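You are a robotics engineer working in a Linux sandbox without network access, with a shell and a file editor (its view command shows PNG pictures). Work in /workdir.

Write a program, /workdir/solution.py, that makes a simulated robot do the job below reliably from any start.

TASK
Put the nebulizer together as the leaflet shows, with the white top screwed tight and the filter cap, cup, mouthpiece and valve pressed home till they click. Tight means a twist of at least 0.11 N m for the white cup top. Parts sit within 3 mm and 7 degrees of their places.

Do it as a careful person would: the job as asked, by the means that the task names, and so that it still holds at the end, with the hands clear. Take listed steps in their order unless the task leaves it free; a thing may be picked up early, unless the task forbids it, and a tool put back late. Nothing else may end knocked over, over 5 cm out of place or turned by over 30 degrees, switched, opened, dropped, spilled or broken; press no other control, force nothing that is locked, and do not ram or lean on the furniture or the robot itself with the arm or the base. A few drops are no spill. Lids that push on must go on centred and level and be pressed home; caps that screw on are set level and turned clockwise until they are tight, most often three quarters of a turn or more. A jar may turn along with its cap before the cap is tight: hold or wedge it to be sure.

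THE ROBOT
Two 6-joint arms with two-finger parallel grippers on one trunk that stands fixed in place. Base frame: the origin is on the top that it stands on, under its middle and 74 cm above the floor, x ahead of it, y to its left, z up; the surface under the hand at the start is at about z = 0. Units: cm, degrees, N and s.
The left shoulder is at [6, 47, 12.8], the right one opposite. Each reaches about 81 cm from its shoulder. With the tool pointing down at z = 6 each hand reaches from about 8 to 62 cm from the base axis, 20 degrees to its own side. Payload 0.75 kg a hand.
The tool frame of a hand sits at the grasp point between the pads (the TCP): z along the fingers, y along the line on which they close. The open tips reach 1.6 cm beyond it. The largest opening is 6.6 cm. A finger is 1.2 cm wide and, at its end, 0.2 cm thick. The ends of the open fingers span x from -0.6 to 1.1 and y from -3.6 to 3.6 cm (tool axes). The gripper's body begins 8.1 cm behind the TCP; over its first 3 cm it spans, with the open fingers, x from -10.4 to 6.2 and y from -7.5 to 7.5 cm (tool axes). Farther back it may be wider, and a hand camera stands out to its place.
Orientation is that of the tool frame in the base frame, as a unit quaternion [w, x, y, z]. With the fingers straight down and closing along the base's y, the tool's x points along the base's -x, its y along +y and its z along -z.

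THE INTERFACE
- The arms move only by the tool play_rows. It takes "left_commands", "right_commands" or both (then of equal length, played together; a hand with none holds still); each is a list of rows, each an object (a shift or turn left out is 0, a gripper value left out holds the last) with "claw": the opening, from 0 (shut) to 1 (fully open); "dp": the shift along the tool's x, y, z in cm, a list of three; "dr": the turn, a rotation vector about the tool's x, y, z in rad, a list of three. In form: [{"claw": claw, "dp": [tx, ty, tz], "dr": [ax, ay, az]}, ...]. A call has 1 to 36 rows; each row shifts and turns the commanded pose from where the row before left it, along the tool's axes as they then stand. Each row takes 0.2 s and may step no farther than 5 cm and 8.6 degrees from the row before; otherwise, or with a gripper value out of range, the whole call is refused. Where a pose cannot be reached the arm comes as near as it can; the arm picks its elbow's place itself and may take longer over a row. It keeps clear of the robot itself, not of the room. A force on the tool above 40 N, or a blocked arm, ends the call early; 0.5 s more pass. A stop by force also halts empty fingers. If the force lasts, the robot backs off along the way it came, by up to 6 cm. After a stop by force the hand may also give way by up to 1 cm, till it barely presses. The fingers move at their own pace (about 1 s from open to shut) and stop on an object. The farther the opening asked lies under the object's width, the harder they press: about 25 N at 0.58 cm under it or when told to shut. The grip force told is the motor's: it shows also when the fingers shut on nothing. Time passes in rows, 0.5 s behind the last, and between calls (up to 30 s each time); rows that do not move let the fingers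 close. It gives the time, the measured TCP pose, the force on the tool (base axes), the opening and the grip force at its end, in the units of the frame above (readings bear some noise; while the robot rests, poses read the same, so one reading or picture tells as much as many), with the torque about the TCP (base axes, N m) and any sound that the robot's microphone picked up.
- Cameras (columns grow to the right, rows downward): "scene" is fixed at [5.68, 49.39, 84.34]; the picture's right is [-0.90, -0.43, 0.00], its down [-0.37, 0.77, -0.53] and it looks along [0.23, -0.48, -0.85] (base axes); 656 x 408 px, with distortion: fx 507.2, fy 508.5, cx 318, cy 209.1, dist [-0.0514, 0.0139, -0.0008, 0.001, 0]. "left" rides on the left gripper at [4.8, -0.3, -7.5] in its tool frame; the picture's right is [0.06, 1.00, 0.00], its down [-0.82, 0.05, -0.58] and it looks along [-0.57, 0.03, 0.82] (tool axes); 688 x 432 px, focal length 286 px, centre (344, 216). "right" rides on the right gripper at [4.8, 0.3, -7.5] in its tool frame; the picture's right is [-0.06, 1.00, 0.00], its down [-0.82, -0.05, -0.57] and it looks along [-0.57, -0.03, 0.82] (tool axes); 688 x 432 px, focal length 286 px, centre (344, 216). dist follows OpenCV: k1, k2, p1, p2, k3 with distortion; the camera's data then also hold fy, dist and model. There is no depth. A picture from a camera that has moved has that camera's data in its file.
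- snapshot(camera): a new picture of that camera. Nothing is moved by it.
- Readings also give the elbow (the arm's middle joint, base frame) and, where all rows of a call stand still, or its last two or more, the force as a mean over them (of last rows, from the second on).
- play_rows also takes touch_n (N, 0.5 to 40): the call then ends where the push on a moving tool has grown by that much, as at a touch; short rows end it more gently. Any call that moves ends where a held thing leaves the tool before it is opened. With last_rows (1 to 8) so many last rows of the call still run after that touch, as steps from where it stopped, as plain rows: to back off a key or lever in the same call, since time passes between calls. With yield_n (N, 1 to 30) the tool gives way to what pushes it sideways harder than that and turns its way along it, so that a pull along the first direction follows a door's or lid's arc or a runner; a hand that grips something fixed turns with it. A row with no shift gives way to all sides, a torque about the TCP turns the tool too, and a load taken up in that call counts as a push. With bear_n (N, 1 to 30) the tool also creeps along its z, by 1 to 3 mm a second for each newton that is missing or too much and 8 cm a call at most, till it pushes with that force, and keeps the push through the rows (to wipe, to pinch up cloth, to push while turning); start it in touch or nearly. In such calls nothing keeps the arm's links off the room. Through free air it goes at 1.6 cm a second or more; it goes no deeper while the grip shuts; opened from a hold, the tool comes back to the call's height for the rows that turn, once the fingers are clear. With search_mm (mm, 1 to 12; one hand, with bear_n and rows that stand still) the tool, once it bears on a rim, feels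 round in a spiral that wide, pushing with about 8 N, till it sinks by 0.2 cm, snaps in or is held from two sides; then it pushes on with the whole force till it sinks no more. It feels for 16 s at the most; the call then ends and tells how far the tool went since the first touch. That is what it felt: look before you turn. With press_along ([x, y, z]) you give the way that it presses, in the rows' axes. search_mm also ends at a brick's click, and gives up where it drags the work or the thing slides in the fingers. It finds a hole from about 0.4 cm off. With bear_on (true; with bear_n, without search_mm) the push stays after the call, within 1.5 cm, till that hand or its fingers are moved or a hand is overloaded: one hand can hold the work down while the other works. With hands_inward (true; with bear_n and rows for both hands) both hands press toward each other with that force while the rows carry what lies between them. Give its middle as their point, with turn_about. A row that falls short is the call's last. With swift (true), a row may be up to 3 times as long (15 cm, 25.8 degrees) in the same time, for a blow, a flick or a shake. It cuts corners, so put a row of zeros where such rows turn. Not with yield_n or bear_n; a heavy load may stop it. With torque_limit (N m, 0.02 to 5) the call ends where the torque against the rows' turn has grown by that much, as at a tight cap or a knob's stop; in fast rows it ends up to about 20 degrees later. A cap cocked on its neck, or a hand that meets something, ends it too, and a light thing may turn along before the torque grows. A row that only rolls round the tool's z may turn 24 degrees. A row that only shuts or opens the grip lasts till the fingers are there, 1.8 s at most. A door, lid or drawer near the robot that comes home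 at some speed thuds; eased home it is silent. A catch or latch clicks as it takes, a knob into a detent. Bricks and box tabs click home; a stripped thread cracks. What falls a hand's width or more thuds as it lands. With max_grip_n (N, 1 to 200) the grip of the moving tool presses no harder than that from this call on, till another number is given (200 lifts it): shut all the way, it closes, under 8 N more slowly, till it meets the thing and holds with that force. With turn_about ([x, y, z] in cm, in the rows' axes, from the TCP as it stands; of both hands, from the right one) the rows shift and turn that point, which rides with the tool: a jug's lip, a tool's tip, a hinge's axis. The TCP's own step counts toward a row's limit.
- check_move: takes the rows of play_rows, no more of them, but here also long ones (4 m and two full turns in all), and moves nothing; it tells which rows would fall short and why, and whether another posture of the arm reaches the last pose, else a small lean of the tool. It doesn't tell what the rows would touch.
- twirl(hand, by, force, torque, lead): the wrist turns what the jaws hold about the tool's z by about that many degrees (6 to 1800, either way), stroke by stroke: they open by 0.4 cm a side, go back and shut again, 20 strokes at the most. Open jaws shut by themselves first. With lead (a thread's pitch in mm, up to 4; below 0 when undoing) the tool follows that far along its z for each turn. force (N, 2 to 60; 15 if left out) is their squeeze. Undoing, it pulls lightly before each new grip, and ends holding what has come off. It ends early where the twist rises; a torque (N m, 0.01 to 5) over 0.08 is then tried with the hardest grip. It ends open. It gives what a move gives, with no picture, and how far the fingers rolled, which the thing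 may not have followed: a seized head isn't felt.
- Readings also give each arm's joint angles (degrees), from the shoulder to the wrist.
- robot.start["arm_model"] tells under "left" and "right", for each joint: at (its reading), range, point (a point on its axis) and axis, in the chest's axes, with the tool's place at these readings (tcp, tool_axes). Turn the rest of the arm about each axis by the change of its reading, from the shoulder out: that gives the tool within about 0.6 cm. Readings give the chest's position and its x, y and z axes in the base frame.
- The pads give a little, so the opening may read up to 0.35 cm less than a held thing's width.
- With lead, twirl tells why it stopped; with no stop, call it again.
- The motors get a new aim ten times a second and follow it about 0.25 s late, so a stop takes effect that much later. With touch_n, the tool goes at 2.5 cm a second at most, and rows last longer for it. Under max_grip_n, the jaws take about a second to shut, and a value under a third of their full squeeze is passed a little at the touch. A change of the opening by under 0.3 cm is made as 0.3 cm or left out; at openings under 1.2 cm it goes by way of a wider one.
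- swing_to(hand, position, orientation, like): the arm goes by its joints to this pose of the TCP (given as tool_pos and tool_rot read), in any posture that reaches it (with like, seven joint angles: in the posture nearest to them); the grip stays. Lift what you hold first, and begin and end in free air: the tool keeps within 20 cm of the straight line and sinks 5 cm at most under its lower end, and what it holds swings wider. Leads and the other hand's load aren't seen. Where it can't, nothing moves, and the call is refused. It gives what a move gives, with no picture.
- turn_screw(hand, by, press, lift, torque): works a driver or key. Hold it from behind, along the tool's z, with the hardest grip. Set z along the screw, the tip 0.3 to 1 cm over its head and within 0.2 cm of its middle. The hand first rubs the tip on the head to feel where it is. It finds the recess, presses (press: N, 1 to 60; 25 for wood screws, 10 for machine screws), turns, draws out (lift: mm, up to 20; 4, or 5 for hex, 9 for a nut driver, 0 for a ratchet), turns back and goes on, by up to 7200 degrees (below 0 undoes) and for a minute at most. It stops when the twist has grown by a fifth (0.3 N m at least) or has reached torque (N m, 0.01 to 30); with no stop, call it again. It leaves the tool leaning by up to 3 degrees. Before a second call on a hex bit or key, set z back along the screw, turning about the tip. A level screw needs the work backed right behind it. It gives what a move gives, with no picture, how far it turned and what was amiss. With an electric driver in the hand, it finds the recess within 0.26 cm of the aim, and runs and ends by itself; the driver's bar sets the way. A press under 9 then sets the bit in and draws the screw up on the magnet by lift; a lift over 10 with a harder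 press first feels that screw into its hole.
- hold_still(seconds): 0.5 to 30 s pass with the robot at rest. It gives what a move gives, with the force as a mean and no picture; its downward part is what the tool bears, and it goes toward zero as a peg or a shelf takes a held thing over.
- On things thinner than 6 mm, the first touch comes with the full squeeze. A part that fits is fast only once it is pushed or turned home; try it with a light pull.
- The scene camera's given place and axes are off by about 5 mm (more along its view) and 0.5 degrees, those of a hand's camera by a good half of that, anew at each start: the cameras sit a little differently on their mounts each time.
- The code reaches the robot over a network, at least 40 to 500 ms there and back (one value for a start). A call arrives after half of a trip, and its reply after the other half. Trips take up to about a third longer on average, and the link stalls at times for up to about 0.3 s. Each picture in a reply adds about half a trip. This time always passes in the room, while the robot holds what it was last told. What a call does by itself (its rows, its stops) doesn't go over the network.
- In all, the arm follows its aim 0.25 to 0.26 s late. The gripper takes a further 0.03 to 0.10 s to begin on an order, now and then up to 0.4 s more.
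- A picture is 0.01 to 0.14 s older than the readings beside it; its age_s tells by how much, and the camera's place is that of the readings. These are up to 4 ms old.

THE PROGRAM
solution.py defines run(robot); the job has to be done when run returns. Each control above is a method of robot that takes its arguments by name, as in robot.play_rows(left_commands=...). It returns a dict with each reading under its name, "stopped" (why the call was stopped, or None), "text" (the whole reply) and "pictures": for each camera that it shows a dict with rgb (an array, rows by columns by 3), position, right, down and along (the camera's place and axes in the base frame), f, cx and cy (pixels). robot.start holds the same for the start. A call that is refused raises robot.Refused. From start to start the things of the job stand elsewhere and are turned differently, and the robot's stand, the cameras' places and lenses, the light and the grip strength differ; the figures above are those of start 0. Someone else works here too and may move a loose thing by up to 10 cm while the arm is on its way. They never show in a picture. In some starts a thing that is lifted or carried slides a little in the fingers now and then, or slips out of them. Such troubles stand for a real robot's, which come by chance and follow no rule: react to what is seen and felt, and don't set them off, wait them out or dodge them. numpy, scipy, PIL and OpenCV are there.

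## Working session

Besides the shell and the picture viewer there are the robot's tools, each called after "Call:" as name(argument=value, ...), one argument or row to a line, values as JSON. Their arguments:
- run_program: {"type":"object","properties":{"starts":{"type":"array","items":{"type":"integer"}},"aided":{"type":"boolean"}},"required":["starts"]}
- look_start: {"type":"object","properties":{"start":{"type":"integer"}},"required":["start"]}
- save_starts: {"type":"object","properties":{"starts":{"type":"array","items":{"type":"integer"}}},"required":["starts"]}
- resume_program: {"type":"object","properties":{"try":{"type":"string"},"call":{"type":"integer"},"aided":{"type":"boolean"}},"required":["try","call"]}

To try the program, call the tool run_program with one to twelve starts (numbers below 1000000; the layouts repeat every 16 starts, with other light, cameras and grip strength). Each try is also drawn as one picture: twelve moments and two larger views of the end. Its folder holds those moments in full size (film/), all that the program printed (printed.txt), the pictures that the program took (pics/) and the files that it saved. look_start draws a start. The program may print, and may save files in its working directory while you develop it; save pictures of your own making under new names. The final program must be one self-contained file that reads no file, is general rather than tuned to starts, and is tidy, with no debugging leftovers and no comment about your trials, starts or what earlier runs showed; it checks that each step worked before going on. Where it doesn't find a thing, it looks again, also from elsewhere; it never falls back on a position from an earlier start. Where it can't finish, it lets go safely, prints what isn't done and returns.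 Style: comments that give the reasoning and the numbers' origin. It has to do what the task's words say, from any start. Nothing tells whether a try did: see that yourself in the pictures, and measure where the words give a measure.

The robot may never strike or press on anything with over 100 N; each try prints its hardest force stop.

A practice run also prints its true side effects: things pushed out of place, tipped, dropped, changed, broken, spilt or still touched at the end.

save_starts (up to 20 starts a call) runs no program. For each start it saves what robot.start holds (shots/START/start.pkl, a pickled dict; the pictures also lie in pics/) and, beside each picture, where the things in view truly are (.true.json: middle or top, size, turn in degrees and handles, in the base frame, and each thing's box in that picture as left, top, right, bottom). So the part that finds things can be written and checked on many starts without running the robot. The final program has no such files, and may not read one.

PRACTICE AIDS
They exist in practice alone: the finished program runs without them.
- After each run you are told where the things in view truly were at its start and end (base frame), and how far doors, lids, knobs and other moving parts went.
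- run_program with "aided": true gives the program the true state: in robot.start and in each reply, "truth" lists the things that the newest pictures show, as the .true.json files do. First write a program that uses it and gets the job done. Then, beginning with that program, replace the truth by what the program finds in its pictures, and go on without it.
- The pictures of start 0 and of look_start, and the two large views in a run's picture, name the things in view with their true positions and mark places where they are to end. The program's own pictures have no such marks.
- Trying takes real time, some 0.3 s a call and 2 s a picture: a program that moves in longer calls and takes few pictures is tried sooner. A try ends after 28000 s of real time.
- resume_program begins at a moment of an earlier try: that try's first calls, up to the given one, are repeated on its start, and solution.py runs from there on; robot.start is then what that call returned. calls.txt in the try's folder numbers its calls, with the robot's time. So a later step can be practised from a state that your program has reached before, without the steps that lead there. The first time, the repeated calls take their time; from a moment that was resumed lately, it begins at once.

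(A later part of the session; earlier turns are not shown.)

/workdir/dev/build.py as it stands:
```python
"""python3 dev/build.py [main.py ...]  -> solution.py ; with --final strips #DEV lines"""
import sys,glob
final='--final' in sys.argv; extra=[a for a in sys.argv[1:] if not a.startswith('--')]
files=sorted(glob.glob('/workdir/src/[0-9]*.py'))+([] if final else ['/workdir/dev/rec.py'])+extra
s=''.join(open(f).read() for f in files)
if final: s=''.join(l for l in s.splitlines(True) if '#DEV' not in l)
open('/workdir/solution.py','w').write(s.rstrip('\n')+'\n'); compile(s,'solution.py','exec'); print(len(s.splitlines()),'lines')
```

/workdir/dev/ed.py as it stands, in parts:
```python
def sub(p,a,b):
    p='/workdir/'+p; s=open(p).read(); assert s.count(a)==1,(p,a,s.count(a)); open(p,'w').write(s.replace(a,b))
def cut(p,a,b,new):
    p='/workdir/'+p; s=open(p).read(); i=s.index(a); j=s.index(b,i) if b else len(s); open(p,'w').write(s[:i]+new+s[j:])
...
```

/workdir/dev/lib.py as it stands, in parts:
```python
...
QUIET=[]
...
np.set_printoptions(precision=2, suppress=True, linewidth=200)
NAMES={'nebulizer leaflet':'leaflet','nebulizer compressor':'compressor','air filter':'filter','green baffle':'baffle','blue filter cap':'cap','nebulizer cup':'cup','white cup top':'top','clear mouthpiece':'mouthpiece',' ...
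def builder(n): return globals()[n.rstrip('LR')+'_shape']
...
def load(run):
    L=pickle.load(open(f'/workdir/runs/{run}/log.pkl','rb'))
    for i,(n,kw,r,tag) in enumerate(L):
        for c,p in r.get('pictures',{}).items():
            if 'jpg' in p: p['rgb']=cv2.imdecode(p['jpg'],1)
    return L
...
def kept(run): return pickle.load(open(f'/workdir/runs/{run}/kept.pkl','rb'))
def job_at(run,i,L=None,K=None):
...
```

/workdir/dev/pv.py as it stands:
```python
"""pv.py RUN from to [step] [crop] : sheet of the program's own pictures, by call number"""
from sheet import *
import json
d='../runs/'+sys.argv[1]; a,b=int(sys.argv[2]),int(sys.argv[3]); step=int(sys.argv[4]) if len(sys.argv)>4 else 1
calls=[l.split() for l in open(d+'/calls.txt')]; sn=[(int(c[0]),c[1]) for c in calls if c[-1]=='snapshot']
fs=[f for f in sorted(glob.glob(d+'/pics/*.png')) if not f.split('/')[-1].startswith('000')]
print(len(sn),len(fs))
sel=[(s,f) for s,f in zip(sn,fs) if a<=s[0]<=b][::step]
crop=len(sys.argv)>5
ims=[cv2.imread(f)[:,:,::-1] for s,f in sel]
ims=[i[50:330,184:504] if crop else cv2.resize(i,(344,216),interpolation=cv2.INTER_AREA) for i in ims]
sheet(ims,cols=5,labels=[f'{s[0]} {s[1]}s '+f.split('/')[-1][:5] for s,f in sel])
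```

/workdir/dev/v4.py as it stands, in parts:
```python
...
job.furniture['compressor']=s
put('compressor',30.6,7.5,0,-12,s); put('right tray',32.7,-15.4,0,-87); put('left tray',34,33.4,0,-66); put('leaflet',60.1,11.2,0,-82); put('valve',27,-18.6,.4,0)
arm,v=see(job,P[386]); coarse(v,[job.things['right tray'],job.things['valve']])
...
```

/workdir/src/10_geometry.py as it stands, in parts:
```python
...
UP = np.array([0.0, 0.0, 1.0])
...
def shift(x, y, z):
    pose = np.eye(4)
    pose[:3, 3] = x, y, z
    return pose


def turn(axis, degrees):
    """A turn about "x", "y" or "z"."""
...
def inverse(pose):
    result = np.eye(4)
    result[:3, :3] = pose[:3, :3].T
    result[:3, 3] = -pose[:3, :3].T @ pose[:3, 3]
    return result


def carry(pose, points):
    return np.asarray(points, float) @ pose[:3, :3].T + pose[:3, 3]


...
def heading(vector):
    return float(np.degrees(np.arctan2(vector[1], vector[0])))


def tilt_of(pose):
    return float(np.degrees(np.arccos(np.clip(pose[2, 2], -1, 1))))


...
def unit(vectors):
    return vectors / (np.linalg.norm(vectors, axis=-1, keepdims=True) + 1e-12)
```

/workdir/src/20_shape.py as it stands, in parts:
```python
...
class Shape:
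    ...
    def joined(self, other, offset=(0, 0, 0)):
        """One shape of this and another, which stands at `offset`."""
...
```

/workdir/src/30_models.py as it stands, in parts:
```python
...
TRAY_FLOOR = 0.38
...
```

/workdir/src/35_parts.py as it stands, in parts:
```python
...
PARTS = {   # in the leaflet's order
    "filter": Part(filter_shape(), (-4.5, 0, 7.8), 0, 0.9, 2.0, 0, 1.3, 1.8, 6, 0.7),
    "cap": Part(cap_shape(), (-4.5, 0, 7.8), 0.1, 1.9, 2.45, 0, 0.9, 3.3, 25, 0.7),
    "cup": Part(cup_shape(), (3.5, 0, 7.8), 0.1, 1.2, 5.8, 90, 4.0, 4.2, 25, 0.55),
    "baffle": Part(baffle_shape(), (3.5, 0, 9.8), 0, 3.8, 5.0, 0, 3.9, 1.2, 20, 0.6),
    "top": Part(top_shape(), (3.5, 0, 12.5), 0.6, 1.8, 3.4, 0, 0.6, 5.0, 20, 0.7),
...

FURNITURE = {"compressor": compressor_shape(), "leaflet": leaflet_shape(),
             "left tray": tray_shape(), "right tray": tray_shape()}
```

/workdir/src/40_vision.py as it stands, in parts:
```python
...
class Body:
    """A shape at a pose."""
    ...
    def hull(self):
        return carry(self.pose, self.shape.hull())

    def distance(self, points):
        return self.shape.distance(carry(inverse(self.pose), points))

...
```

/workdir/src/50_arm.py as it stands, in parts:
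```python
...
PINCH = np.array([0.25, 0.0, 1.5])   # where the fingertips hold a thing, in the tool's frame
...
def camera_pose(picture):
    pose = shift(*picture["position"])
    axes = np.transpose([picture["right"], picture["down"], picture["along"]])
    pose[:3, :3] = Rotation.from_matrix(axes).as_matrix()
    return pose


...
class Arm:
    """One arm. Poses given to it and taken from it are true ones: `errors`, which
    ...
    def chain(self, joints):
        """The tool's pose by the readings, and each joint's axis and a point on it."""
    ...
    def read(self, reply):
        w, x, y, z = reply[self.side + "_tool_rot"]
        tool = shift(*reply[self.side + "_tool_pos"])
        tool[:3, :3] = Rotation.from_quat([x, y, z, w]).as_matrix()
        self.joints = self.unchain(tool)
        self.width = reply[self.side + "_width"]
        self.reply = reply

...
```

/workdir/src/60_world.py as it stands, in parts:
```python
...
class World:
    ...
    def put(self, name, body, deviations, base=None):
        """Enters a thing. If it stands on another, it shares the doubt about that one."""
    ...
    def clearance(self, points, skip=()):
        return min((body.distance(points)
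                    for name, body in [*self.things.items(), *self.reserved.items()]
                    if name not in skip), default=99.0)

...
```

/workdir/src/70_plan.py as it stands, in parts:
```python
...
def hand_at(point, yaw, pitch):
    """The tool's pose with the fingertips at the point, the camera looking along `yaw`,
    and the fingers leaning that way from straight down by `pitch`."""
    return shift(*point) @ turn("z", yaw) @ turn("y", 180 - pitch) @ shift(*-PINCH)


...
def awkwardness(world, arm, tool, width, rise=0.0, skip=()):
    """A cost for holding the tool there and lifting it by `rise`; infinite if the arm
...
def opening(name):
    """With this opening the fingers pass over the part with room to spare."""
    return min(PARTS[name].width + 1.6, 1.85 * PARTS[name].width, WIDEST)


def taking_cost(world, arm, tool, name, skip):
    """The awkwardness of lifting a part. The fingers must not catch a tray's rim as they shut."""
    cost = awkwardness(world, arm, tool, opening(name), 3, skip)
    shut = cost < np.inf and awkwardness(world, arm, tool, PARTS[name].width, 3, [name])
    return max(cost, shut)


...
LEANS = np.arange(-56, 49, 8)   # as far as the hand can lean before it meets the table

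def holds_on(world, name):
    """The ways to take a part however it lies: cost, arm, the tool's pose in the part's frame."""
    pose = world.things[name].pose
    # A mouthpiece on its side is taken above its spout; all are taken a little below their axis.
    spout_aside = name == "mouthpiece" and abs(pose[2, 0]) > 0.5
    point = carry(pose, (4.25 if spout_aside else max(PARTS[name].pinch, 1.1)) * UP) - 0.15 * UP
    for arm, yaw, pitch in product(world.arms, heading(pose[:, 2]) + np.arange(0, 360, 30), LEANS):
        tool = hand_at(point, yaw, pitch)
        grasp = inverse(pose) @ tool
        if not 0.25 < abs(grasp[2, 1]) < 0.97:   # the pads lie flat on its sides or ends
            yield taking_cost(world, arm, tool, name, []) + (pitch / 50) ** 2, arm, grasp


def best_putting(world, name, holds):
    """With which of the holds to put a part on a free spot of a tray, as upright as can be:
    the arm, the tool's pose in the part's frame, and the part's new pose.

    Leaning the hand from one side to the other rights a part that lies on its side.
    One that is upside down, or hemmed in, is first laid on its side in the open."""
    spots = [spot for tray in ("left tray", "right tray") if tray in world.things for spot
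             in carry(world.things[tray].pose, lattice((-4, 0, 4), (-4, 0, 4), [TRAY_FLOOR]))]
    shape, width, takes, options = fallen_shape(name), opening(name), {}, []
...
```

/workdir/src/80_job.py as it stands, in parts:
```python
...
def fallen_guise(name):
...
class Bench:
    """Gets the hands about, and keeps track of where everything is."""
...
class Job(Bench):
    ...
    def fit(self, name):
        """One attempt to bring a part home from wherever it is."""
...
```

```bash
cd /workdir/dev && cat > r4.py <<'EOF'
from lib import *
import lib
QUIET.append(1)
rng=np.random.default_rng(int(sys.argv[1]))
HEI={"cup":(4.0,5.2,2.6),"baffle":(3.9,2.2),"mouthpiece":(4.25,2.8,1.0),"filter":(1.3,0.7),"cap":(1.1,1.9,0.5),"top":(1.1,0.4),"valve":(1.1,)}
def takes(job,name,heights,dz=(-0.15,),width=None,rolls=(0,)):
    world=job.world; pose=world.things[name].pose
    for h,z,roll in product(heights,dz,rolls):
      point=carry(pose,h*UP)+z*UP
      for arm,yaw,pitch in product(world.arms,heading(pose[:,2])+np.arange(0,360,30),sorted(LEANS,key=abs)):
        tool=shift(*point)@turn('z',yaw)@turn('x',roll)@turn('y',180-pitch)@shift(*-PINCH)
        if not 0.25<abs(tool[:3,1]@pose[:3,2])<0.97:
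            c=awkwardness(world,arm,tool,width or opening(name),3,[])
            if c<np.inf and awkwardness(world,arm,tool,PARTS[name].width,3,[name])<np.inf: return 1
    return 0
for run in sys.argv[2:]:
    L=load(run); K=kept(run)
    for name in PARTS:
      i=min(j for j in K if K[j]['load'] and K[j]['load'][0]==name)
      job,v=job_at(run,i,L,K); g=fallen_guise(name); c=job.things['compressor'].pose[:3,3]; src=(K[i]['tool'])[:3,3]
      for rep in range(3):
        job.things.pop(name,None)
        while True:
            p=(c+(src-c)*rng.uniform(0.3,1)+rng.normal(0,5,3))*(1,1,0); st=g.stances[rng.integers(len(g.stances))]
            if any(np.abs(carry(inverse(job.things[t].pose),p)[:2]).max()<8.3 for t in('left tray','right tray')): p[2]=TRAY_FLOOR
            b=Body(g.shape,shift(*p)@st); H=b.hull(); H=np.r_[H,(H+H[rng.permutation(len(H))])/2]
            if job.world.clearance(H)>0.1: break
        d=np.cross(UP,st[:3,2]); d=unit(d+1e-6)*rng.choice([-1,1])*(1,1,0)
        for s in np.arange(0,rng.uniform(0,8),0.05):
            if job.world.clearance(H+d*s)<0.06: break
        b.pose=shift(*d*s)@b.pose
        near={k:round(t.distance(b.hull()),1) for k,t in job.things.items() if t.distance(b.hull())<3}
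        job.world.put(name,b,(.1,)*6)
        h0=(4.25 if abs(b.pose[2,0])>.5 else 2.8,) if name=='mouthpiece' else HEI[name][:1]
        if takes(job,name,h0): print('ok'); continue
        H=HEI[name]; w=PARTS[name].width+0.8
        print(run[-3:],name,round(tilt_of(b.pose)),{k:float(x) for k,x in near.items()},'heights',takes(job,name,H),'dz',takes(job,name,H,(0.05,)),'narrow',takes(job,name,H,(-.15,.05),min(w,opening(name))),'roll',takes(job,name,H,(-.15,),None,(20,-20,35,-35)),flush=True)
EOF
(timeout 560 python3 r4.py 1 032_start209 032_start210 033_start189 > /tmp/1.txt & timeout 560 python3 r4.py 2 032_start219 033_start191 032_start185 > /tmp/2.txt; wait); cat /tmp/1.txt /tmp/2.txt | sort | uniq -c
```

```text
      1 185 baffle 97 {'compressor': 0.1} heights 0 dz 0 narrow 0 roll 0
      1 185 baffle 97 {'right tray': 0.0} heights 0 dz 0 narrow 1 roll 1
      1 185 cap 90 {'compressor': 0.0} heights 0 dz 0 narrow 0 roll 1
      1 185 cup 90 {'compressor': 0.0} heights 0 dz 0 narrow 0 roll 0
      1 185 filter 90 {'left tray': 0.0, 'cap': 2.0} heights 0 dz 1 narrow 1 roll 1
      1 185 mouthpiece 90 {'compressor': 2.7, 'leaflet': 0.1} heights 0 dz 0 narrow 0 roll 1
      1 185 top 125 {'compressor': 1.7, 'leaflet': 1.6} heights 0 dz 0 narrow 0 roll 1
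      1 189 baffle 97 {'right tray': 0.3} heights 1 dz 1 narrow 1 roll 1
      1 189 valve 55 {'compressor': 0.0} heights 0 dz 0 narrow 0 roll 0
      2 191 baffle 97 {'compressor': 0.0} heights 0 dz 0 narrow 0 roll 0
      1 191 baffle 97 {'right tray': 2.7} heights 0 dz 0 narrow 1 roll 1
      1 191 cup 77 {'compressor': 1.2, 'leaflet': 0.0} heights 0 dz 0 narrow 0 roll 1
      1 191 cup 77 {'compressor': 1.2, 'left tray': 2.3} heights 0 dz 0 narrow 1 roll 1
      1 191 mouthpiece 90 {'compressor': 0.0} heights 0 dz 0 narrow 0 roll 1
      1 191 mouthpiece 90 {'leaflet': 0.0} heights 1 dz 1 narrow 1 roll 1
      1 191 top 125 {'compressor': 0.9} heights 1 dz 1 narrow 1 roll 1
      1 209 baffle 97 {'compressor': 0.8} heights 0 dz 0 narrow 0 roll 1
      1 209 baffle 97 {'right tray': 0.3, 'top': 2.1} heights 1 dz 1 narrow 1 roll 1
      1 209 cup 77 {'leaflet': 0.0} heights 0 dz 0 narrow 0 roll 1
      1 209 valve 55 {'compressor': 0.1} heights 0 dz 0 narrow 0 roll 1
      1 210 baffle 97 {'right tray': 0.1, 'top': 2.5, 'compressor': 1.0} heights 1 dz 1 narrow 1 roll 1
      1 210 cap 90 {'compressor': 0.5} heights 0 dz 0 narrow 0 roll 0
      1 219 filter 90 {'left tray': 0.0} heights 0 dz 0 narrow 1 roll 0
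      1 219 filter 90 {'left tray': 2.2, 'cap': 1.3, 'cup': 2.7} heights 1 dz 1 narrow 0 roll 1
      1 219 mouthpiece 90 {'compressor': 2.7, 'leaflet': 2.8} heights 0 dz 0 narrow 0 roll 1
      1 219 top 125 {'right tray': 0.8} heights 1 dz 1 narrow 1 roll 1
     99 ok
```

```bash
cd /workdir/dev && cat ed.py && python3 - <<'EOF'
from ed import *
s=open(P).read(); a=s.index('def holds_on'); b=s.index('def best_putting')
s=s[:a]+'''def holds_on(world, name):
    """The ways to take a part however it lies: cost, arm, the tool's pose in the part's frame.
    Round a part on its side the hand may also roll sideways, away from what is next to it."""
    pose, floor = world.things[name].pose, world.things[name].hull()[:, 2].min()
    for (rank, height), yaw, roll, pitch in product(enumerate(HOLDS[name]), range(0, 360, 30),
                                                    range(-32, 33, 16), LEANS):
        point = carry(pose, height * UP) - 0.15 * UP   # a little below its axis
        tool = (shift(*point) @ turn("z", heading(pose[:, 2]) + yaw) @ turn("x", roll)
                @ hand_at((0, 0, 0), 0, pitch))
        grasp = inverse(pose) @ tool
        askew = 0.25 < abs(grasp[2, 1]) < 0.97   # the pads are flat neither on sides nor on ends
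        on_spout = name == "mouthpiece" and rank == 0 and abs(grasp[1, 1]) > 0.35
        grounded = point[2] - abs(tool[2, 1]) * opening(name) / 2 < floor + 0.2 and roll
        for arm in () if askew or on_spout or grounded else world.arms:
            cost = taking_cost(world, arm, tool, name, [])
            if cost < np.inf:
                yield cost + rank + (roll / 16) ** 2 + (pitch / 50) ** 2, arm, grasp


'''+s[b:]
open(P,'w').write(s)
sub(T,'''FURNITURE = {''','''# The heights along its axis at which a fallen part can be taken, the best one first.
HOLDS = {"filter": (1.3, 0.7), "cap": (1.1, 1.9, 0.5), "cup": (4.0, 5.2, 2.6), "baffle": (3.9, 2.2),
         "top": (1.1, 0.4), "mouthpiece": (2.8, 4.25, 1.0), "valve": (1.1,)}

FURNITURE = {''')
EOF
python3 v4.py | tail -50
```

```text
def sub(p,a,b):
    p='/workdir/'+p; s=open(p).read(); assert s.count(a)==1,(p,a,s.count(a)); open(p,'w').write(s.replace(a,b))
def cut(p,a,b,new):
    p='/workdir/'+p; s=open(p).read(); i=s.index(a); j=s.index(b,i) if b else len(s); open(p,'w').write(s[:i]+new+s[j:])
G,S,M,T,V,A,W,P,J=('src/'+n+'.py' for n in '10_geometry 20_shape 30_models 35_parts 40_vision 50_arm 60_world 70_plan 80_job'.split())
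(np.float64(0.96), np.int64(168))
0.9814814814814815 [[ -0.11  -0.37   0.92  20.65]
 [ -0.22  -0.9   -0.38 -24.26]
 [  0.97  -0.24   0.02   1.34]
 [  0.     0.     0.     1.  ]] [ 23.26 -23.83   1.75]
112
no hand can get near enough to stand the mouthpiece on a trayTraceback (most recent call last):
  File "<stdin>", line 2, in <module>
FileNotFoundError: [Errno 2] No such file or directory: 'src/70_plan.py'
```

```bash
cd /workdir/dev && python3 - <<'EOF'
from ed import *
cut(P,'def holds_on','def best_putting','''def holds_on(world, name):
    """The ways to take a part however it lies: cost, arm, the tool's pose in the part's frame.
    Round a part on its side the hand may also roll sideways, away from what is next to it."""
    pose, floor = world.things[name].pose, world.things[name].hull()[:, 2].min()
    for (rank, height), yaw, roll, pitch in product(enumerate(HOLDS[name]), range(0, 360, 30),
                                                    range(-32, 33, 16), LEANS):
        point = carry(pose, height * UP) - 0.15 * UP   # a little below its axis
        tool = (shift(*point) @ turn("z", heading(pose[:, 2]) + yaw) @ turn("x", roll)
                @ hand_at((0, 0, 0), 0, pitch))
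        grasp = inverse(pose) @ tool
        askew = 0.25 < abs(grasp[2, 1]) < 0.97   # the pads are flat neither on sides nor on ends
        on_spout = name == "mouthpiece" and rank == 0 and abs(grasp[1, 1]) > 0.35
        grounded = roll and point[2] - abs(tool[2, 1]) * opening(name) / 2 < floor + 0.2
        for arm in () if askew or on_spout or grounded else world.arms:
            cost = taking_cost(world, arm, tool, name, [])
            if cost < np.inf:
                yield cost + rank + (roll / 10) ** 2 + (pitch / 50) ** 2, arm, grasp


''')
sub(T,'''FURNITURE = {''','''# The heights along its axis at which a fallen part can be taken, the best one first.
HOLDS = {"filter": (1.3, 0.7), "cap": (1.1, 1.9, 0.5), "cup": (4.0, 5.2, 2.6), "baffle": (3.9, 2.2),
         "top": (1.1, 0.4), "mouthpiece": (2.8, 4.25, 1.0), "valve": (1.1,)}

FURNITURE = {''')
EOF
time python3 v4.py | tail -60
```

```text
52
6.42 right 35 [[0.5, 0.0, -0.8], [0.0, -1.0, -0.0], [-0.8, 0.0, -0.5]]
4.94 right 29 [[0.4, 0.0, -0.9], [0.0, -1.0, -0.0], [-0.9, 0.0, -0.4]]
4.74 right 22 [[0.3, 0.0, -1.0], [0.0, -1.0, -0.0], [-1.0, 0.0, -0.3]]
4.73 right 18 [[0.2, 0.0, -1.0], [-0.0, -1.0, -0.0], [-1.0, 0.0, -0.2]]
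5.27 right 16 [[-0.0, -0.0, -1.0], [0.0, 1.0, -0.0], [1.0, -0.0, -0.0]]
5.39 right 18 [[-0.2, -0.0, -1.0], [0.0, 1.0, -0.0], [1.0, -0.0, -0.2]]
5.57 right 22 [[-0.3, -0.0, -1.0], [-0.0, 1.0, -0.0], [1.0, -0.0, -0.3]]
5.85 right 29 [[-0.4, -0.0, -0.9], [-0.0, 1.0, -0.0], [0.9, -0.0, -0.4]]
6.32 right 35 [[-0.5, -0.0, -0.8], [-0.0, 1.0, -0.0], [0.8, -0.0, -0.5]]
7.08 right 43 [[-0.7, -0.0, -0.8], [-0.0, 1.0, -0.0], [0.8, -0.0, -0.7]]
5.34 right 18 [[-0.1, -0.5, -0.9], [0.1, -0.9, 0.5], [-1.0, -0.0, 0.1]]
5.58 right 22 [[-0.2, -0.5, -0.8], [0.1, -0.9, 0.5], [-1.0, -0.0, 0.3]]
5.93 right 29 [[-0.3, -0.5, -0.8], [0.2, -0.9, 0.5], [-0.9, -0.0, 0.4]]
6.41 right 35 [[-0.4, -0.5, -0.7], [0.3, -0.9, 0.4], [-0.9, -0.0, 0.5]]
7.22 right 43 [[-0.5, -0.5, -0.7], [0.3, -0.9, 0.4], [-0.8, -0.0, 0.6]]
2.99 right 8 [[0.2, -0.2, -1.0], [-0.0, -1.0, 0.2], [-1.0, 0.0, -0.2]]
2.63 right 0 [[0.0, -0.2, -1.0], [-0.0, -1.0, 0.2], [-1.0, 0.0, -0.0]]
2.61 right 8 [[-0.1, -0.2, -1.0], [0.0, -1.0, 0.2], [-1.0, 0.0, 0.1]]
2.73 right 16 [[-0.2, -0.2, -0.9], [0.1, -1.0, 0.2], [-1.0, 0.0, 0.3]]
3.0 right 24 [[-0.4, -0.2, -0.9], [0.1, -1.0, 0.2], [-0.9, 0.0, 0.4]]
3.37 right 32 [[-0.5, -0.2, -0.8], [0.1, -1.0, 0.2], [-0.9, 0.0, 0.5]]
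3.84 right 40 [[-0.6, -0.2, -0.8], [0.2, -1.0, 0.2], [-0.8, 0.0, 0.6]]
4.48 right 48 [[-0.7, -0.2, -0.7], [0.2, -1.0, 0.2], [-0.7, 0.0, 0.7]]
6.31 right 29 [[0.4, 0.0, -0.9], [0.0, -1.0, -0.0], [-0.9, 0.0, -0.4]]
5.53 right 22 [[0.3, 0.0, -1.0], [0.0, -1.0, -0.0], [-1.0, 0.0, -0.3]]
5.31 right 18 [[0.2, 0.0, -1.0], [-0.0, -1.0, -0.0], [-1.0, 0.0, -0.2]]
5.36 right 16 [[0.0, 0.0, -1.0], [-0.0, -1.0, -0.0], [-1.0, 0.0, -0.0]]
5.6 right 18 [[-0.1, 0.0, -1.0], [-0.0, -1.0, -0.0], [-1.0, 0.0, 0.1]]
5.98 right 22 [[-0.3, 0.0, -1.0], [-0.0, -1.0, -0.0], [-1.0, 0.0, 0.3]]
6.52 right 29 [[-0.4, 0.0, -0.9], [-0.0, -1.0, -0.0], [-0.9, 0.0, 0.4]]
7.24 right 35 [[-0.5, 0.0, -0.9], [-0.0, -1.0, -0.0], [-0.9, 0.0, 0.5]]
8.23 right 43 [[-0.6, 0.0, -0.8], [-0.0, -1.0, -0.0], [-0.8, 0.0, 0.6]]
7.64 right 35 [[0.5, -0.0, -0.9], [0.0, 1.0, -0.0], [0.9, -0.0, 0.5]]
5.81 right 29 [[0.4, -0.0, -0.9], [0.0, 1.0, -0.0], [0.9, -0.0, 0.4]]
5.53 right 22 [[0.3, -0.0, -1.0], [0.0, 1.0, -0.0], [1.0, -0.0, 0.3]]
5.5 right 18 [[0.1, -0.0, -1.0], [0.0, 1.0, -0.0], [1.0, -0.0, 0.1]]
5.64 right 16 [[-0.0, -0.0, -1.0], [0.0, 1.0, -0.0], [1.0, -0.0, -0.0]]
5.98 right 18 [[-0.2, -0.0, -1.0], [0.0, 1.0, -0.0], [1.0, -0.0, -0.2]]
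6.41 right 22 [[-0.3, -0.0, -1.0], [-0.0, 1.0, -0.0], [1.0, -0.0, -0.3]]
7.12 right 29 [[-0.4, -0.0, -0.9], [-0.0, 1.0, -0.0], [0.9, -0.0, -0.4]]
4.35 right 40 [[0.6, 0.2, -0.8], [-0.2, 1.0, 0.2], [0.8, 0.0, 0.6]]
2.97 right 32 [[0.5, 0.2, -0.8], [-0.1, 1.0, 0.2], [0.9, 0.0, 0.5]]
2.69 right 24 [[0.4, 0.2, -0.9], [-0.1, 1.0, 0.2], [0.9, 0.0, 0.4]]
2.55 right 16 [[0.2, 0.2, -0.9], [-0.1, 1.0, 0.2], [1.0, 0.0, 0.3]]
2.55 right 8 [[0.1, 0.2, -1.0], [-0.0, 1.0, 0.2], [1.0, 0.0, 0.1]]
2.72 right 0 [[-0.0, 0.2, -1.0], [0.0, 1.0, 0.2], [1.0, 0.0, -0.0]]
3.18 right 8 [[-0.2, 0.2, -1.0], [0.0, 1.0, 0.2], [1.0, 0.0, -0.2]]
7.56 right 35 [[0.4, 0.5, -0.7], [-0.3, 0.9, 0.4], [0.9, 0.0, 0.5]]
5.74 right 29 [[0.3, 0.5, -0.8], [-0.2, 0.9, 0.5], [0.9, 0.0, 0.4]]
5.43 right 22 [[0.2, 0.5, -0.8], [-0.1, 0.9, 0.5], [1.0, 0.0, 0.3]]
5.29 right 18 [[0.1, 0.5, -0.9], [-0.1, 0.9, 0.5], [1.0, 0.0, 0.1]]
5.5 right 16 [[-0.0, 0.5, -0.9], [0.0, 0.9, 0.5], [1.0, 0.0, -0.0]]
[<lib.Arm object at 0x7fda18fa9950>, array([[-0.66, -0.03, -0.75,  1.15],
       [-0.02,  1.  , -0.03,  0.08],
       [ 0.75, -0.01, -0.66,  5.05],
       [ 0.  ,  0.  ,  0.  ,  1.  ]]), array([[ -0.85,  -0.53,   0.01,  32.54],
       [  0.53,  -0.85,  -0.  , -15.29],
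       [  0.01,   0.01,   1.  ,   0.4 ],
       [  0.  ,   0.  ,   0.  ,   1.  ]])]
real	0m4.262s
user	0m4.368s
sys	0m0.051s
```

```bash
cd /workdir && cat > dev/e10.py <<'EOF'

for _n in list(PARTS)[:5]:
    FURNITURE['compressor'] = FURNITURE['compressor'].joined(PARTS[_n].shape, PARTS[_n].seat); del PARTS[_n]
_st = Bench.survey_tray
Bench.survey_tray = lambda self, tray, y, names: _st(self, tray, y, list(PARTS) if y < 0 else [])
EOF
python3 dev/build.py dev/e10.py
```

```text
2085 lines
```

Call:
resume_program(
  try="034_start224",
  call=415,
  aided=true,
)

```text
start 224: the program ran to its end; ended at 856 s after 0 calls; force stops 0; side effects: none; picture: runs/035_start224/film.png
truly, at the start (base frame, cm): nebulizer compressor middle [30.8, 6.6, 4.6], turned -15.0 degrees; air filter middle [29.4, 35.2, 1.4], turned -66.0 degrees; green baffle middle [28.4, -11.4, 2.9], turned -86.0 degrees; blue filter cap middle [32.2, 28.8, 1.6], turned -66.0 degrees; nebulizer cup middle [37.2, 34.8, 3.3], turned -66.0 degrees; white cup top middle [35.9, -11.2, 2.1], turned -86.0 degrees; clear mouthpiece middle [35.5, -18.9, 2.7], turned -86.0 degrees; orange valve middle [28.2, -19.0, 1.3], turned -86.0 degrees; gray peg tray middle [32.7, -15.1, 1.0], turned -86.0 degrees; small gray tray middle [34.0, 33.4, 0.6], turned -66.0 degrees; nebulizer leaflet middle [60.1, 11.2, 13.3], turned -82.0 degrees
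truly, at the end (base frame, cm): nebulizer compressor middle [30.6, 7.5, 4.6], turned -12.0 degrees; air filter middle [26.3, 8.5, 8.8], turned -108.0 degrees; green baffle middle [34.1, 6.8, 12.3], turned -72.0 degrees; blue filter cap middle [26.2, 8.4, 9.0], turned -127.0 degrees; nebulizer cup middle [34.1, 6.8, 10.7], turned -104.0 degrees; white cup top middle [34.1, 6.8, 14.2], turned -20.0 degrees; clear mouthpiece middle [23.3, -24.0, 1.8], turned -112.0 degrees; orange valve middle [27.0, -18.6, 1.3], turned -87.0 degrees; blue pajama top middle [33.7, 61.9, 3.0], its own corners (two of the hem, then the upper outer ends) [[36.2, 62.9, 1.2], [33.9, 63.7, 0.1], [27.5, 70.5, 0.1], [36.7, 52.0, 1.6]], the middle of its top edge [28.6, 59.9, 0.2], 22% lying open; small gray tray middle [34.0, 33.4, 0.6], turned -66.0 degrees; gray peg tray middle [32.7, -15.4, 1.0], turned -87.0 degrees
lf.arms = [Arm(robot, "left"), Arm(robot, "right")]
                 ~~~^^^^^^^^^^^^^^^
  File "solution.py", line 791, in __init__
    self.mount = inverse(tool) @ camera_pose(robot.start["pictures"][side])
                                             ~~~~~~~~~~~~~~~~~~~~~~~^^^^^^
KeyError: 'left'
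```

```bash
cd /workdir && cat >> dev/e10.py <<'EOF'
_main = main
def main(robot):
    robot.start['pictures'] = {s: robot.snapshot(camera=s)['pictures'][s] for s in ('left', 'right')}
    _main(robot)
EOF
python3 dev/build.py dev/e10.py
```

```text
2089 lines
```

Call:
resume_program(
  try="034_start224",
  call=415,
  aided=true,
)

```text
start 224: the program ran to its end; ended at 857 s after 2 calls; force stops 0; side effects: none; picture: runs/036_start224/film.png
truly, at the start (base frame, cm): nebulizer compressor middle [30.8, 6.6, 4.6], turned -15.0 degrees; air filter middle [29.4, 35.2, 1.4], turned -66.0 degrees; green baffle middle [28.4, -11.4, 2.9], turned -86.0 degrees; blue filter cap middle [32.2, 28.8, 1.6], turned -66.0 degrees; nebulizer cup middle [37.2, 34.8, 3.3], turned -66.0 degrees; white cup top middle [35.9, -11.2, 2.1], turned -86.0 degrees; clear mouthpiece middle [35.5, -18.9, 2.7], turned -86.0 degrees; orange valve middle [28.2, -19.0, 1.3], turned -86.0 degrees; gray peg tray middle [32.7, -15.1, 1.0], turned -86.0 degrees; small gray tray middle [34.0, 33.4, 0.6], turned -66.0 degrees; nebulizer leaflet middle [60.1, 11.2, 13.3], turned -82.0 degrees
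truly, at the end (base frame, cm): nebulizer compressor middle [30.6, 7.5, 4.6], turned -12.0 degrees; green baffle middle [34.1, 6.8, 12.3], turned -72.0 degrees; blue filter cap middle [26.2, 8.4, 9.0], turned -127.0 degrees; white cup top middle [34.1, 6.8, 14.2], turned -20.0 degrees; clear mouthpiece middle [23.3, -24.0, 1.8], turned -112.0 degrees; orange valve middle [27.0, -18.6, 1.3], turned -87.0 degrees; blue pajama top middle [33.7, 61.9, 3.0], its own corners (two of the hem, then the upper outer ends) [[36.2, 62.9, 1.2], [33.9, 63.7, 0.1], [27.5, 70.5, 0.1], [36.7, 52.0, 1.6]], the middle of its top edge [28.6, 59.9, 0.2], 22% lying open; small gray tray middle [34.0, 33.4, 0.6], turned -66.0 degrees; gray peg tray middle [32.7, -15.4, 1.0], turned -87.0 degrees
[arm.side])
    ~~~~~~~~~~~~~~~~~~~~~^^^^^^^^^^^^^^^^^^^^^^^^^^^^^^^^^^^^^^^^
  File "solution.py", line 1108, in find_mount
    share, pose, information = max(fits, key=lambda fit: fit[0])
                               ~~~^^^^^^^^^^^^^^^^^^^^^^^^^^^^^^
ValueError: max() iterable argument is empty
```

```bash
cd /workdir && cat >> dev/e10.py <<'EOF'
_init = Arm.__init__
def init(arm, robot, side):
    _init(arm, robot, side); arm.mount = inverse(arm.chain(arm.joints)[0]) @ camera_pose(robot.start['pictures'][side])
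Arm.__init__ = init
EOF
cd dev && python3 - <<'EOF'
from ed import *
sub(W,'max(fits, key=lambda fit: fit[0])\n        if share > 0.75','max(fits, key=lambda fit: fit[0], default=(0, None, None))\n        if share > 0.75')
EOF
cd .. && python3 dev/build.py dev/e10.py
```

```text
2093 lines
```

Call:
resume_program(
  try="034_start224",
  call=415,
  aided=true,
)

```text
start 224: the program ran to its end; ended at 1630 s after 297 calls; force stops 0; side effects: none; picture: runs/037_start224/film.png
truly, at the start (base frame, cm): nebulizer compressor middle [30.8, 6.6, 4.6], turned -15.0 degrees; air filter middle [29.4, 35.2, 1.4], turned -66.0 degrees; green baffle middle [28.4, -11.4, 2.9], turned -86.0 degrees; blue filter cap middle [32.2, 28.8, 1.6], turned -66.0 degrees; nebulizer cup middle [37.2, 34.8, 3.3], turned -66.0 degrees; white cup top middle [35.9, -11.2, 2.1], turned -86.0 degrees; clear mouthpiece middle [35.5, -18.9, 2.7], turned -86.0 degrees; orange valve middle [28.2, -19.0, 1.3], turned -86.0 degrees; gray peg tray middle [32.7, -15.1, 1.0], turned -86.0 degrees; small gray tray middle [34.0, 33.4, 0.6], turned -66.0 degrees; nebulizer leaflet middle [60.1, 11.2, 13.3], turned -82.0 degrees
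truly, at the end (base frame, cm): nebulizer compressor middle [30.6, 7.5, 4.6], turned -12.0 degrees; blue filter cap middle [26.2, 8.4, 9.0], turned -127.0 degrees; white cup top middle [34.0, 6.7, 14.2], turned -19.0 degrees; clear mouthpiece middle [33.7, 5.3, 16.1], turned -13.0 degrees; orange valve middle [34.0, 6.7, 18.6], turned -40.0 degrees; blue pajama top middle [33.7, 61.9, 3.0], its own corners (two of the hem, then the upper outer ends) [[36.2, 62.9, 1.2], [33.9, 63.7, 0.1], [27.5, 70.5, 0.1], [36.7, 52.0, 1.6]], the middle of its top edge [28.6, 59.9, 0.2], 22% lying open; small gray tray middle [34.0, 33.4, 0.6], turned -66.0 degrees; gray peg tray middle [32.6, -15.5, 1.0], turned -87.0 degrees
mouthpiece TROUBLE the mouthpiece does not go in
The nebulizer is put together.
```

```bash
cd /workdir/dev && awk '/== fit mouthpiece 0/,/== fit valve 0/' ../runs/037_start224/log.txt | grep -vE " push |wide track|nudged|miss|look" | cut -c1-170
```

```text
[26] == fit mouthpiece 0
[26] -- find mouthpiece [ 32.2  -15.69   0.  ]
[29]    search mouthpiece [21] (array([35.31, -0.83,  8.38]), 68)
[33]    search mouthpiece [] []
[35]    search mouthpiece [] []
[37]    search mouthpiece [] []
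[39]    search mouthpiece [68, 29, 27, 19] (array([ 20.68, -24.45,   1.41]), 92)
[43]    EST mouthpiece [ 20.64 -24.44   1.39] yaw -112.4 tilt 89.8 TRUE [23.3, -24.0, 1.8] yaw -112.0 tilt 90 z [-0.4, 3.9]
[43]    off mouthpiece [ -6.71 -33.32 -12.55] 89.8 -100.8
[43] stand up mouthpiece right 90 35 10
[52]    EST mouthpiece [ 20.66 -24.44   1.4 ] yaw -113.8 tilt 89.4 TRUE [23.3, -24.0, 1.8] yaw -112.0 tilt 90 z [-0.4, 3.9]
[53]    shut 2.74 22.4
[55]    track 0.9 [-0.09 -0.08 -0.03  0.47 -0.35  0.53] w 2.74 22.7
[55] set down mouthpiece right 48 10 [ 31.92 -15.01   0.65]
[58]    track 1.0 [-0.01  0.    0.    0.05 -0.09 -0.06] w 2.74 22.7
[65] == fit mouthpiece 1
[65] -- find mouthpiece [ 31.92 -15.01   0.65]
[69]    search mouthpiece [136, 136, 136, 84] (array([ 33.63, -15.89,   1.82]), 90)
[73]    EST mouthpiece [ 33.62 -15.89   1.85] yaw 89.4 tilt 89.8 TRUE [36.0, -14.7, 1.8] yaw 85.0 tilt 90 z [0.2, 3.3]
[73]    off mouthpiece [  4.23 -22.3  -12.08] 89.8 100.7
[73] stand up mouthpiece right 90 40 2
[82]    EST mouthpiece [ 33.6  -15.88   1.86] yaw 97.0 tilt 89.4 TRUE [35.9, -14.7, 1.8] yaw 85.0 tilt 90 z [0.2, 3.3]
[83]    shut 2.73 22.7
[85]    track 0.76 [-0.08  0.01  0.03  0.18  0.07 -0.34] w 2.73 23.0
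[85] set down mouthpiece right 48 2 [ 32.44 -15.3    0.44]
[88]    track 0.81 [-0.02  0.    0.01 -0.18 -0.06 -0.17] w 2.73 22.4
[95] == fit mouthpiece 2
[95] -- find mouthpiece [ 32.44 -15.3    0.44]
[99]    search mouthpiece [26, 21, 15, 10] (array([ 33.86, -13.68,   4.49]), 148)
[105]    search mouthpiece [118, 118, 91, 88] (array([ 32.77, -15.3 ,   1.27]), 38)
[109]    EST mouthpiece [ 32.77 -15.31   1.27] yaw 147.7 tilt 38.4 TRUE [34.3, -13.3, 2.2] yaw 148.0 tilt 38 z [-1.5, 5.9]
[109]    off mouthpiece [  3.3  -21.92 -12.66] 38.4 159.3
[109]    plan 2.43 right 28 38
[118]    EST mouthpiece [ 32.76 -15.31   1.28] yaw 148.0 tilt 38.5 TRUE [34.3, -13.3, 2.2] yaw 148.0 tilt 38 z [-1.5, 5.9]
[119]    shut 2.68 22.1
[121]    track 0.9 [ 0.01 -0.05 -0.07 -0.79  0.72 -2.46] w 2.68 21.8
[123]    track 0.8 [ 0.    0.   -0.   -0.92 -0.   -1.06] w 2.68 22.6
[125]    track 0.82 [ 0.1   0.01 -0.03  0.73  1.91  1.63] w 2.68 22.0
[127]    track 0.79 [ 0.   -0.01 -0.   -0.1   0.04 -0.44] w 2.68 22.1
[129]    track 0.86 [-0.   -0.   -0.    0.03 -0.11  0.  ] w 2.68 21.9
[131]    track 0.83 [ 0.    0.    0.01 -0.15  0.1  -0.16] w 2.68 22.1
[133]    track 0.78 [-0.01 -0.    0.01 -0.21 -0.   -0.38] w 2.68 21.5
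[135]    lined [ 0.02  0.05 -0.14  0.13 -0.   -0.1 ]
[136]    in 1.0 [-0.02  0.06  0.37  0.47 -0.26  0.14] [8.5, 20.5, 7.3]
[137]    in 0.5 [ 0.02  0.06  0.85  1.06 -0.46 -0.11] [2.1, 5.3, 6.0]
[139]    track 0.76 [ 0.06 -0.   -0.04  0.16  1.2   0.27] w 2.68 21.4
[139]    rest [ 0.01  0.08  1.33  0.1   0.36 -0.4 ]
[139] TROUBLE the mouthpiece does not go in
[140] == fit mouthpiece 3
[142]    track 0.82 [ 0.01 -0.   -0.01  0.47 -0.01  0.69] w 2.68 21.8
[144]    track 0.78 [-0.01  0.01  0.01 -0.01  0.    0.18] w 2.68 21.8
[146]    track 0.8 [ 0.01 -0.01 -0.01  0.02  0.1  -0.01] w 2.68 22.5
[148]    track 0.8 [-0.   -0.   -0.    0.1  -0.15  0.09] w 2.68 21.9
[150]    track 0.85 [-0.01  0.    0.02 -0.36  0.06 -0.6 ] w 2.68 21.8
[152]    track 0.78 [-0.01 -0.    0.    0.18 -0.11  0.2 ] w 2.68 22.1
[152]    lined [ 0.01 -0.01  0.12  0.21 -0.05 -0.06]
[153]    in 1.0 [-0.01 -0.    0.08  0.16 -0.02 -0.08] [2.8, 4.1, 5.2]
[154]    in 0.5 [ 0.02  0.04  0.32  0.22 -0.12 -0.09] [3.7, 7.6, 11.0]
[155]    in 0.0 [ 0.04  0.05  0.36  0.35 -0.21  0.09] [1.7, 6.7, 11.0]
[157]    track 0.87 [ 0.1   0.   -0.08  0.13  2.14  0.22] w 2.68 21.6
[157]    rest [ 0.02  0.09  0.35 -1.45  1.28 -0.11]
[161]    EST mouthpiece [33.91  6.97 14.49] yaw 125.7 tilt 4.1 TRUE [35.3, 7.7, 16.9] yaw 126.0 tilt 2 z [14.5, 19.2]
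[161] == fit mouthpiece 4
[161]    off mouthpiece [-0.02  0.05  0.56] 4.2 137.1
[166]    EST mouthpiece [33.93  6.91 14.62] yaw 125.8 tilt 2.1 TRUE [35.3, 7.7, 16.9] yaw 126.0 tilt 2 z [14.5, 19.2]
[166]    plan 1.11 left 0 2
[175]    EST mouthpiece [33.91  6.89 14.61] yaw 125.7 tilt 2.3 TRUE [35.3, 7.7, 16.9] yaw 126.0 tilt 2 z [14.5, 19.2]
[176]    shut 2.69 22.8
[178]    track 0.82 [ 0.37 -0.02  0.28  0.34  7.96  0.42] w 2.69 22.4
[180]    track 0.87 [-0.04 -0.    0.02  0.17 -0.42  0.49] w 2.69 22.3
[182]    track 0.79 [ 0.02  0.01 -0.01 -0.15  0.19 -0.5 ] w 2.69 22.1
[184]    track 0.83 [ 0.01 -0.01 -0.01  0.1   0.01  0.06] w 2.69 22.3
[186]    track 0.78 [-0.02 -0.01  0.01  0.16 -0.15 -0.06] w 2.69 22.8
[188]    track 0.81 [ 0.   -0.   -0.    0.05 -0.   -0.04] w 2.69 22.2
[190]    track 0.77 [ 0.    0.01 -0.   -0.15  0.04  0.08] w 2.69 22.6
[190]    lined [-0.02  0.02 -0.06  0.07 -0.21 -0.14]
[191]    in 1.0 [-0.08 -0.01  0.24 -0.25  0.04 -0.18] [12.5, -13.6, 6.8]
[192]    in 0.5 [-0.07  0.05  0.26 -0.3  -0.11 -0.14] [-1.8, 2.0, -1.7]
[193]    in 0.0 [-0.07  0.02  0.14 -0.29 -0.11 -0.08] [4.6, -4.5, 8.2]
[199]    track 0.81 [-0.09  0.02 -0.03 -0.01 -1.67  1.32] w 2.68 21.9
[199]    rest [ 0.03  0.15 -0.01 -1.01 -0.11 -1.52]
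[210]      # play_rows ['heard: snap']
[211]    pushed [ 0.03  0.29 -0.59  0.23 -1.19 -2.17]
[212]    track 0.87 [-0.3  -0.01 -0.09  0.39 -3.58  1.24] w 2.67 22.0
[212]    twist [ 0.06  0.21 -0.48 -2.84  0.8  -3.46]
[215]    track 0.87 [-0.03 -0.01  0.01  0.17 -0.22  0.02] w 2.67 21.4
[215]    twist [-0.02 -0.   -0.46  0.06  0.12 -0.71]
[219]    EST mouthpiece [33.91  6.98 13.93] yaw -11.9 tilt 0.2 TRUE [33.7, 5.6, 16.2] yaw -12.0 tilt 0 z [14.0, 18.5]
[219]    off mouthpiece [ 0.   -0.   -0.01] 0.2 -0.9
[219] == fit valve 0
```

```bash
cd /workdir/dev && cat ../runs/034_start229/printed.txt | head; ls ../runs/034_start229/film; python3 - <<'EOF'
c=[l.split() for l in open('/workdir/runs/034_start229/calls.txt')]
print(set(' '.join(x[3:]) for x in c))
n=0;o=[]
for x in c:
    if x[-1]=='snapshot':
        if n>3: o.append((x[0],x[1],n))
        n=0
    else: n+=1
print(o)
EOF
python3 pv.py 034_start229 20 560 5
```

```text
The nebulizer is put together.
00_0s.png
01_42s.png
02_73s.png
03_114s.png
04_167s.png
05_239s.png
06_300s.png
07_416s.png
08_588s.png
09_770s.png
10_856s.png
11_983s.png
{'snapshot', 'play_rows'}
[('54', '102.5', 7), ('95', '162.1', 12), ('117', '194.9', 21), ('138', '232.0', 8), ('162', '281.6', 6), ('205', '372.8', 8), ('215', '391.6', 9), ('253', '452.8', 10), ('290', '532.0', 8), ('316', '582.6', 13), ('332', '608.9', 13), ('348', '637.9', 13), ('364', '664.0', 13), ('380', '690.4', 13), ('396', '718.8', 13), ('416', '750.0', 17), ('457', '824.5', 8), ('472', '846.9', 14), ('511', '904.6', 7), ('524', '923.6', 12), ('556', '976.2', 19)]
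152 152
```

View /tmp/a.png

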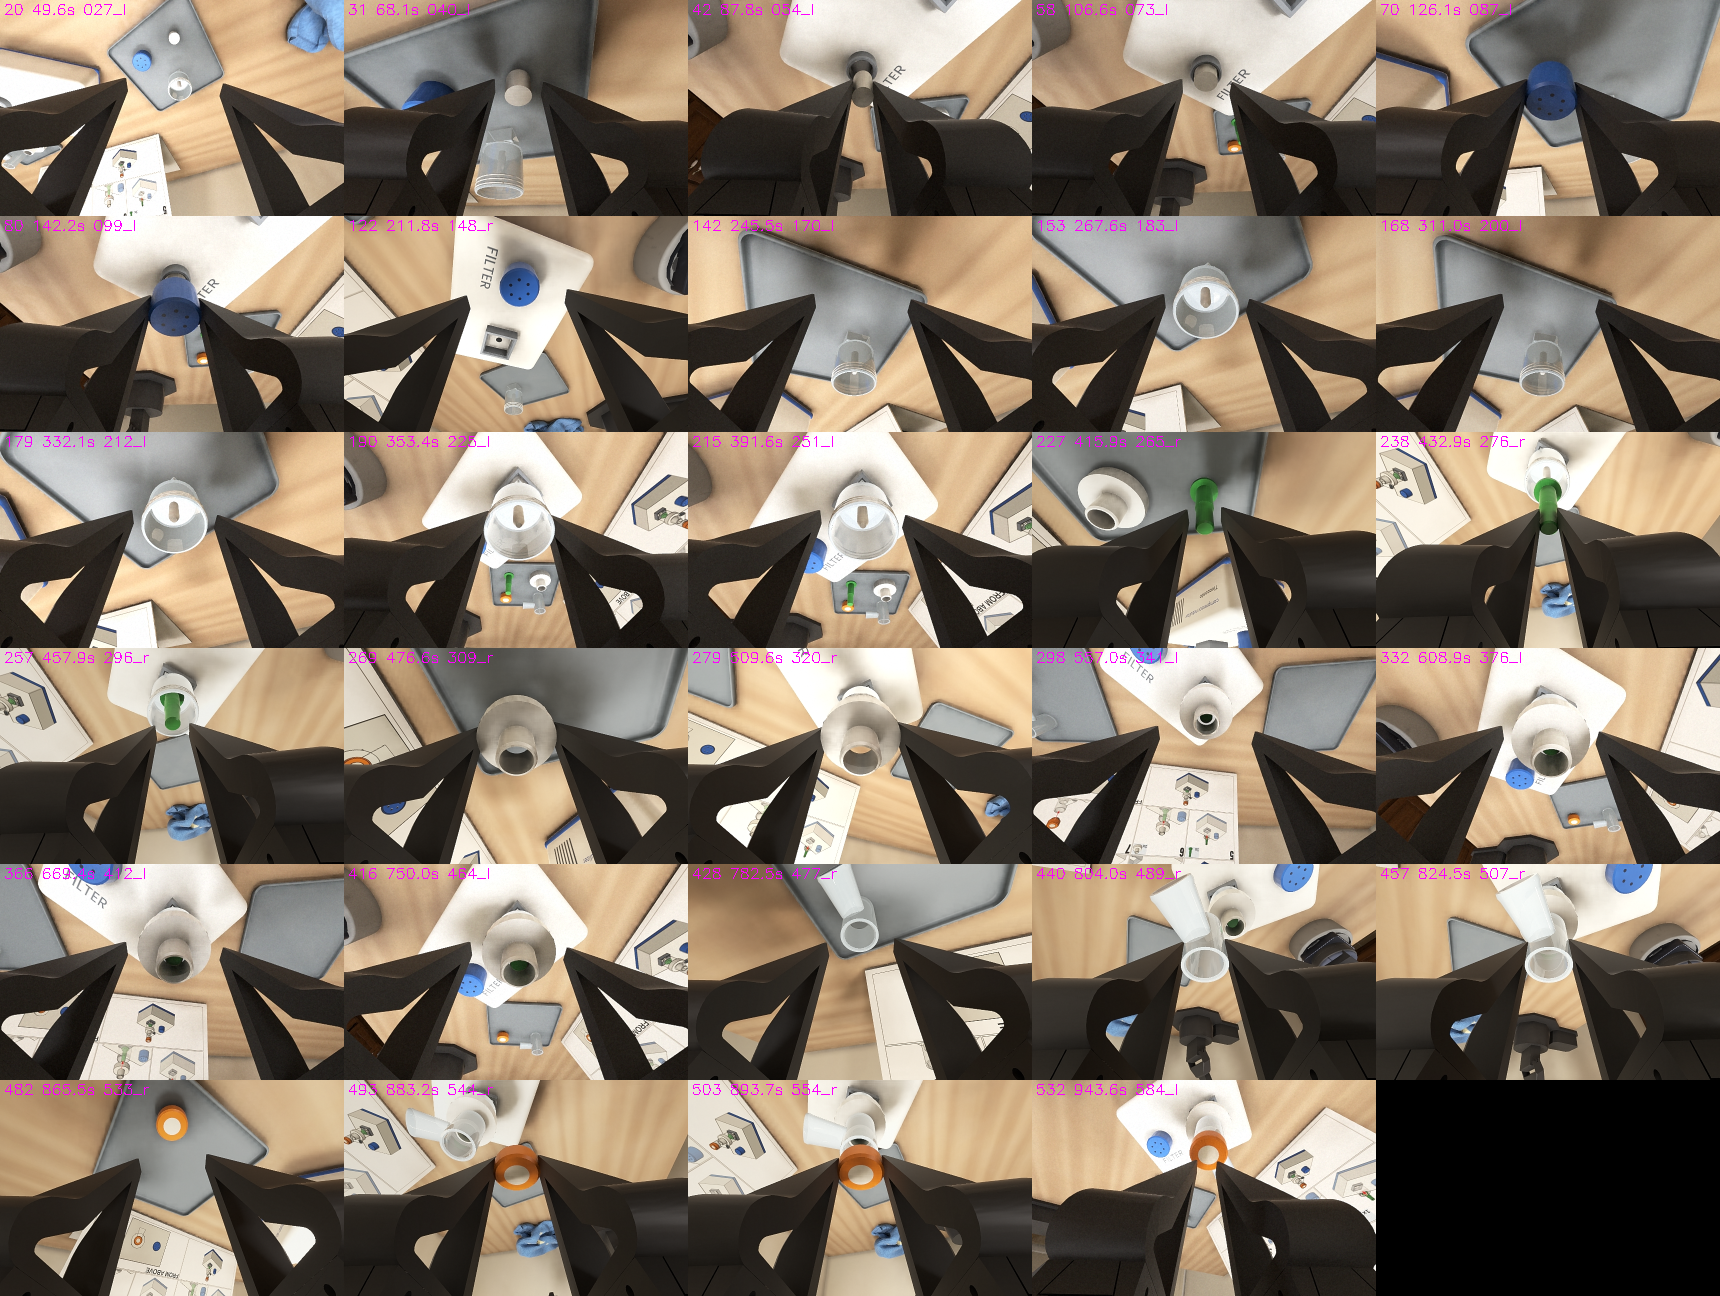

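```bash
cd /workdir/dev && sed -n 146,170p ../runs/034_start229/calls.txt | tr '\n' ';'; python3 pv.py 034_start229 146 184 1 c
```

```text
146 257.7 s snapshot;147 262.1 s play_rows;148 263.4 s play_rows;149 263.6 s snapshot;150 265.1 s play_rows;151 265.4 s snapshot;152 267.4 s play_rows;153 267.6 s snapshot;154 268.9 s play_rows;155 269.1 s snapshot;156 271.3 s play_rows;157 274.0 s play_rows;158 275.5 s play_rows;159 276.8 s play_rows;160 279.4 s play_rows;161 281.4 s play_rows;162 281.6 s snapshot;163 299.5 s play_rows;164 299.8 s snapshot;165 305.2 s play_rows;166 305.4 s snapshot;167 310.8 s play_rows;168 311.0 s snapshot;169 316.9 s play_rows;170 317.2 s snapshot;152 152
```

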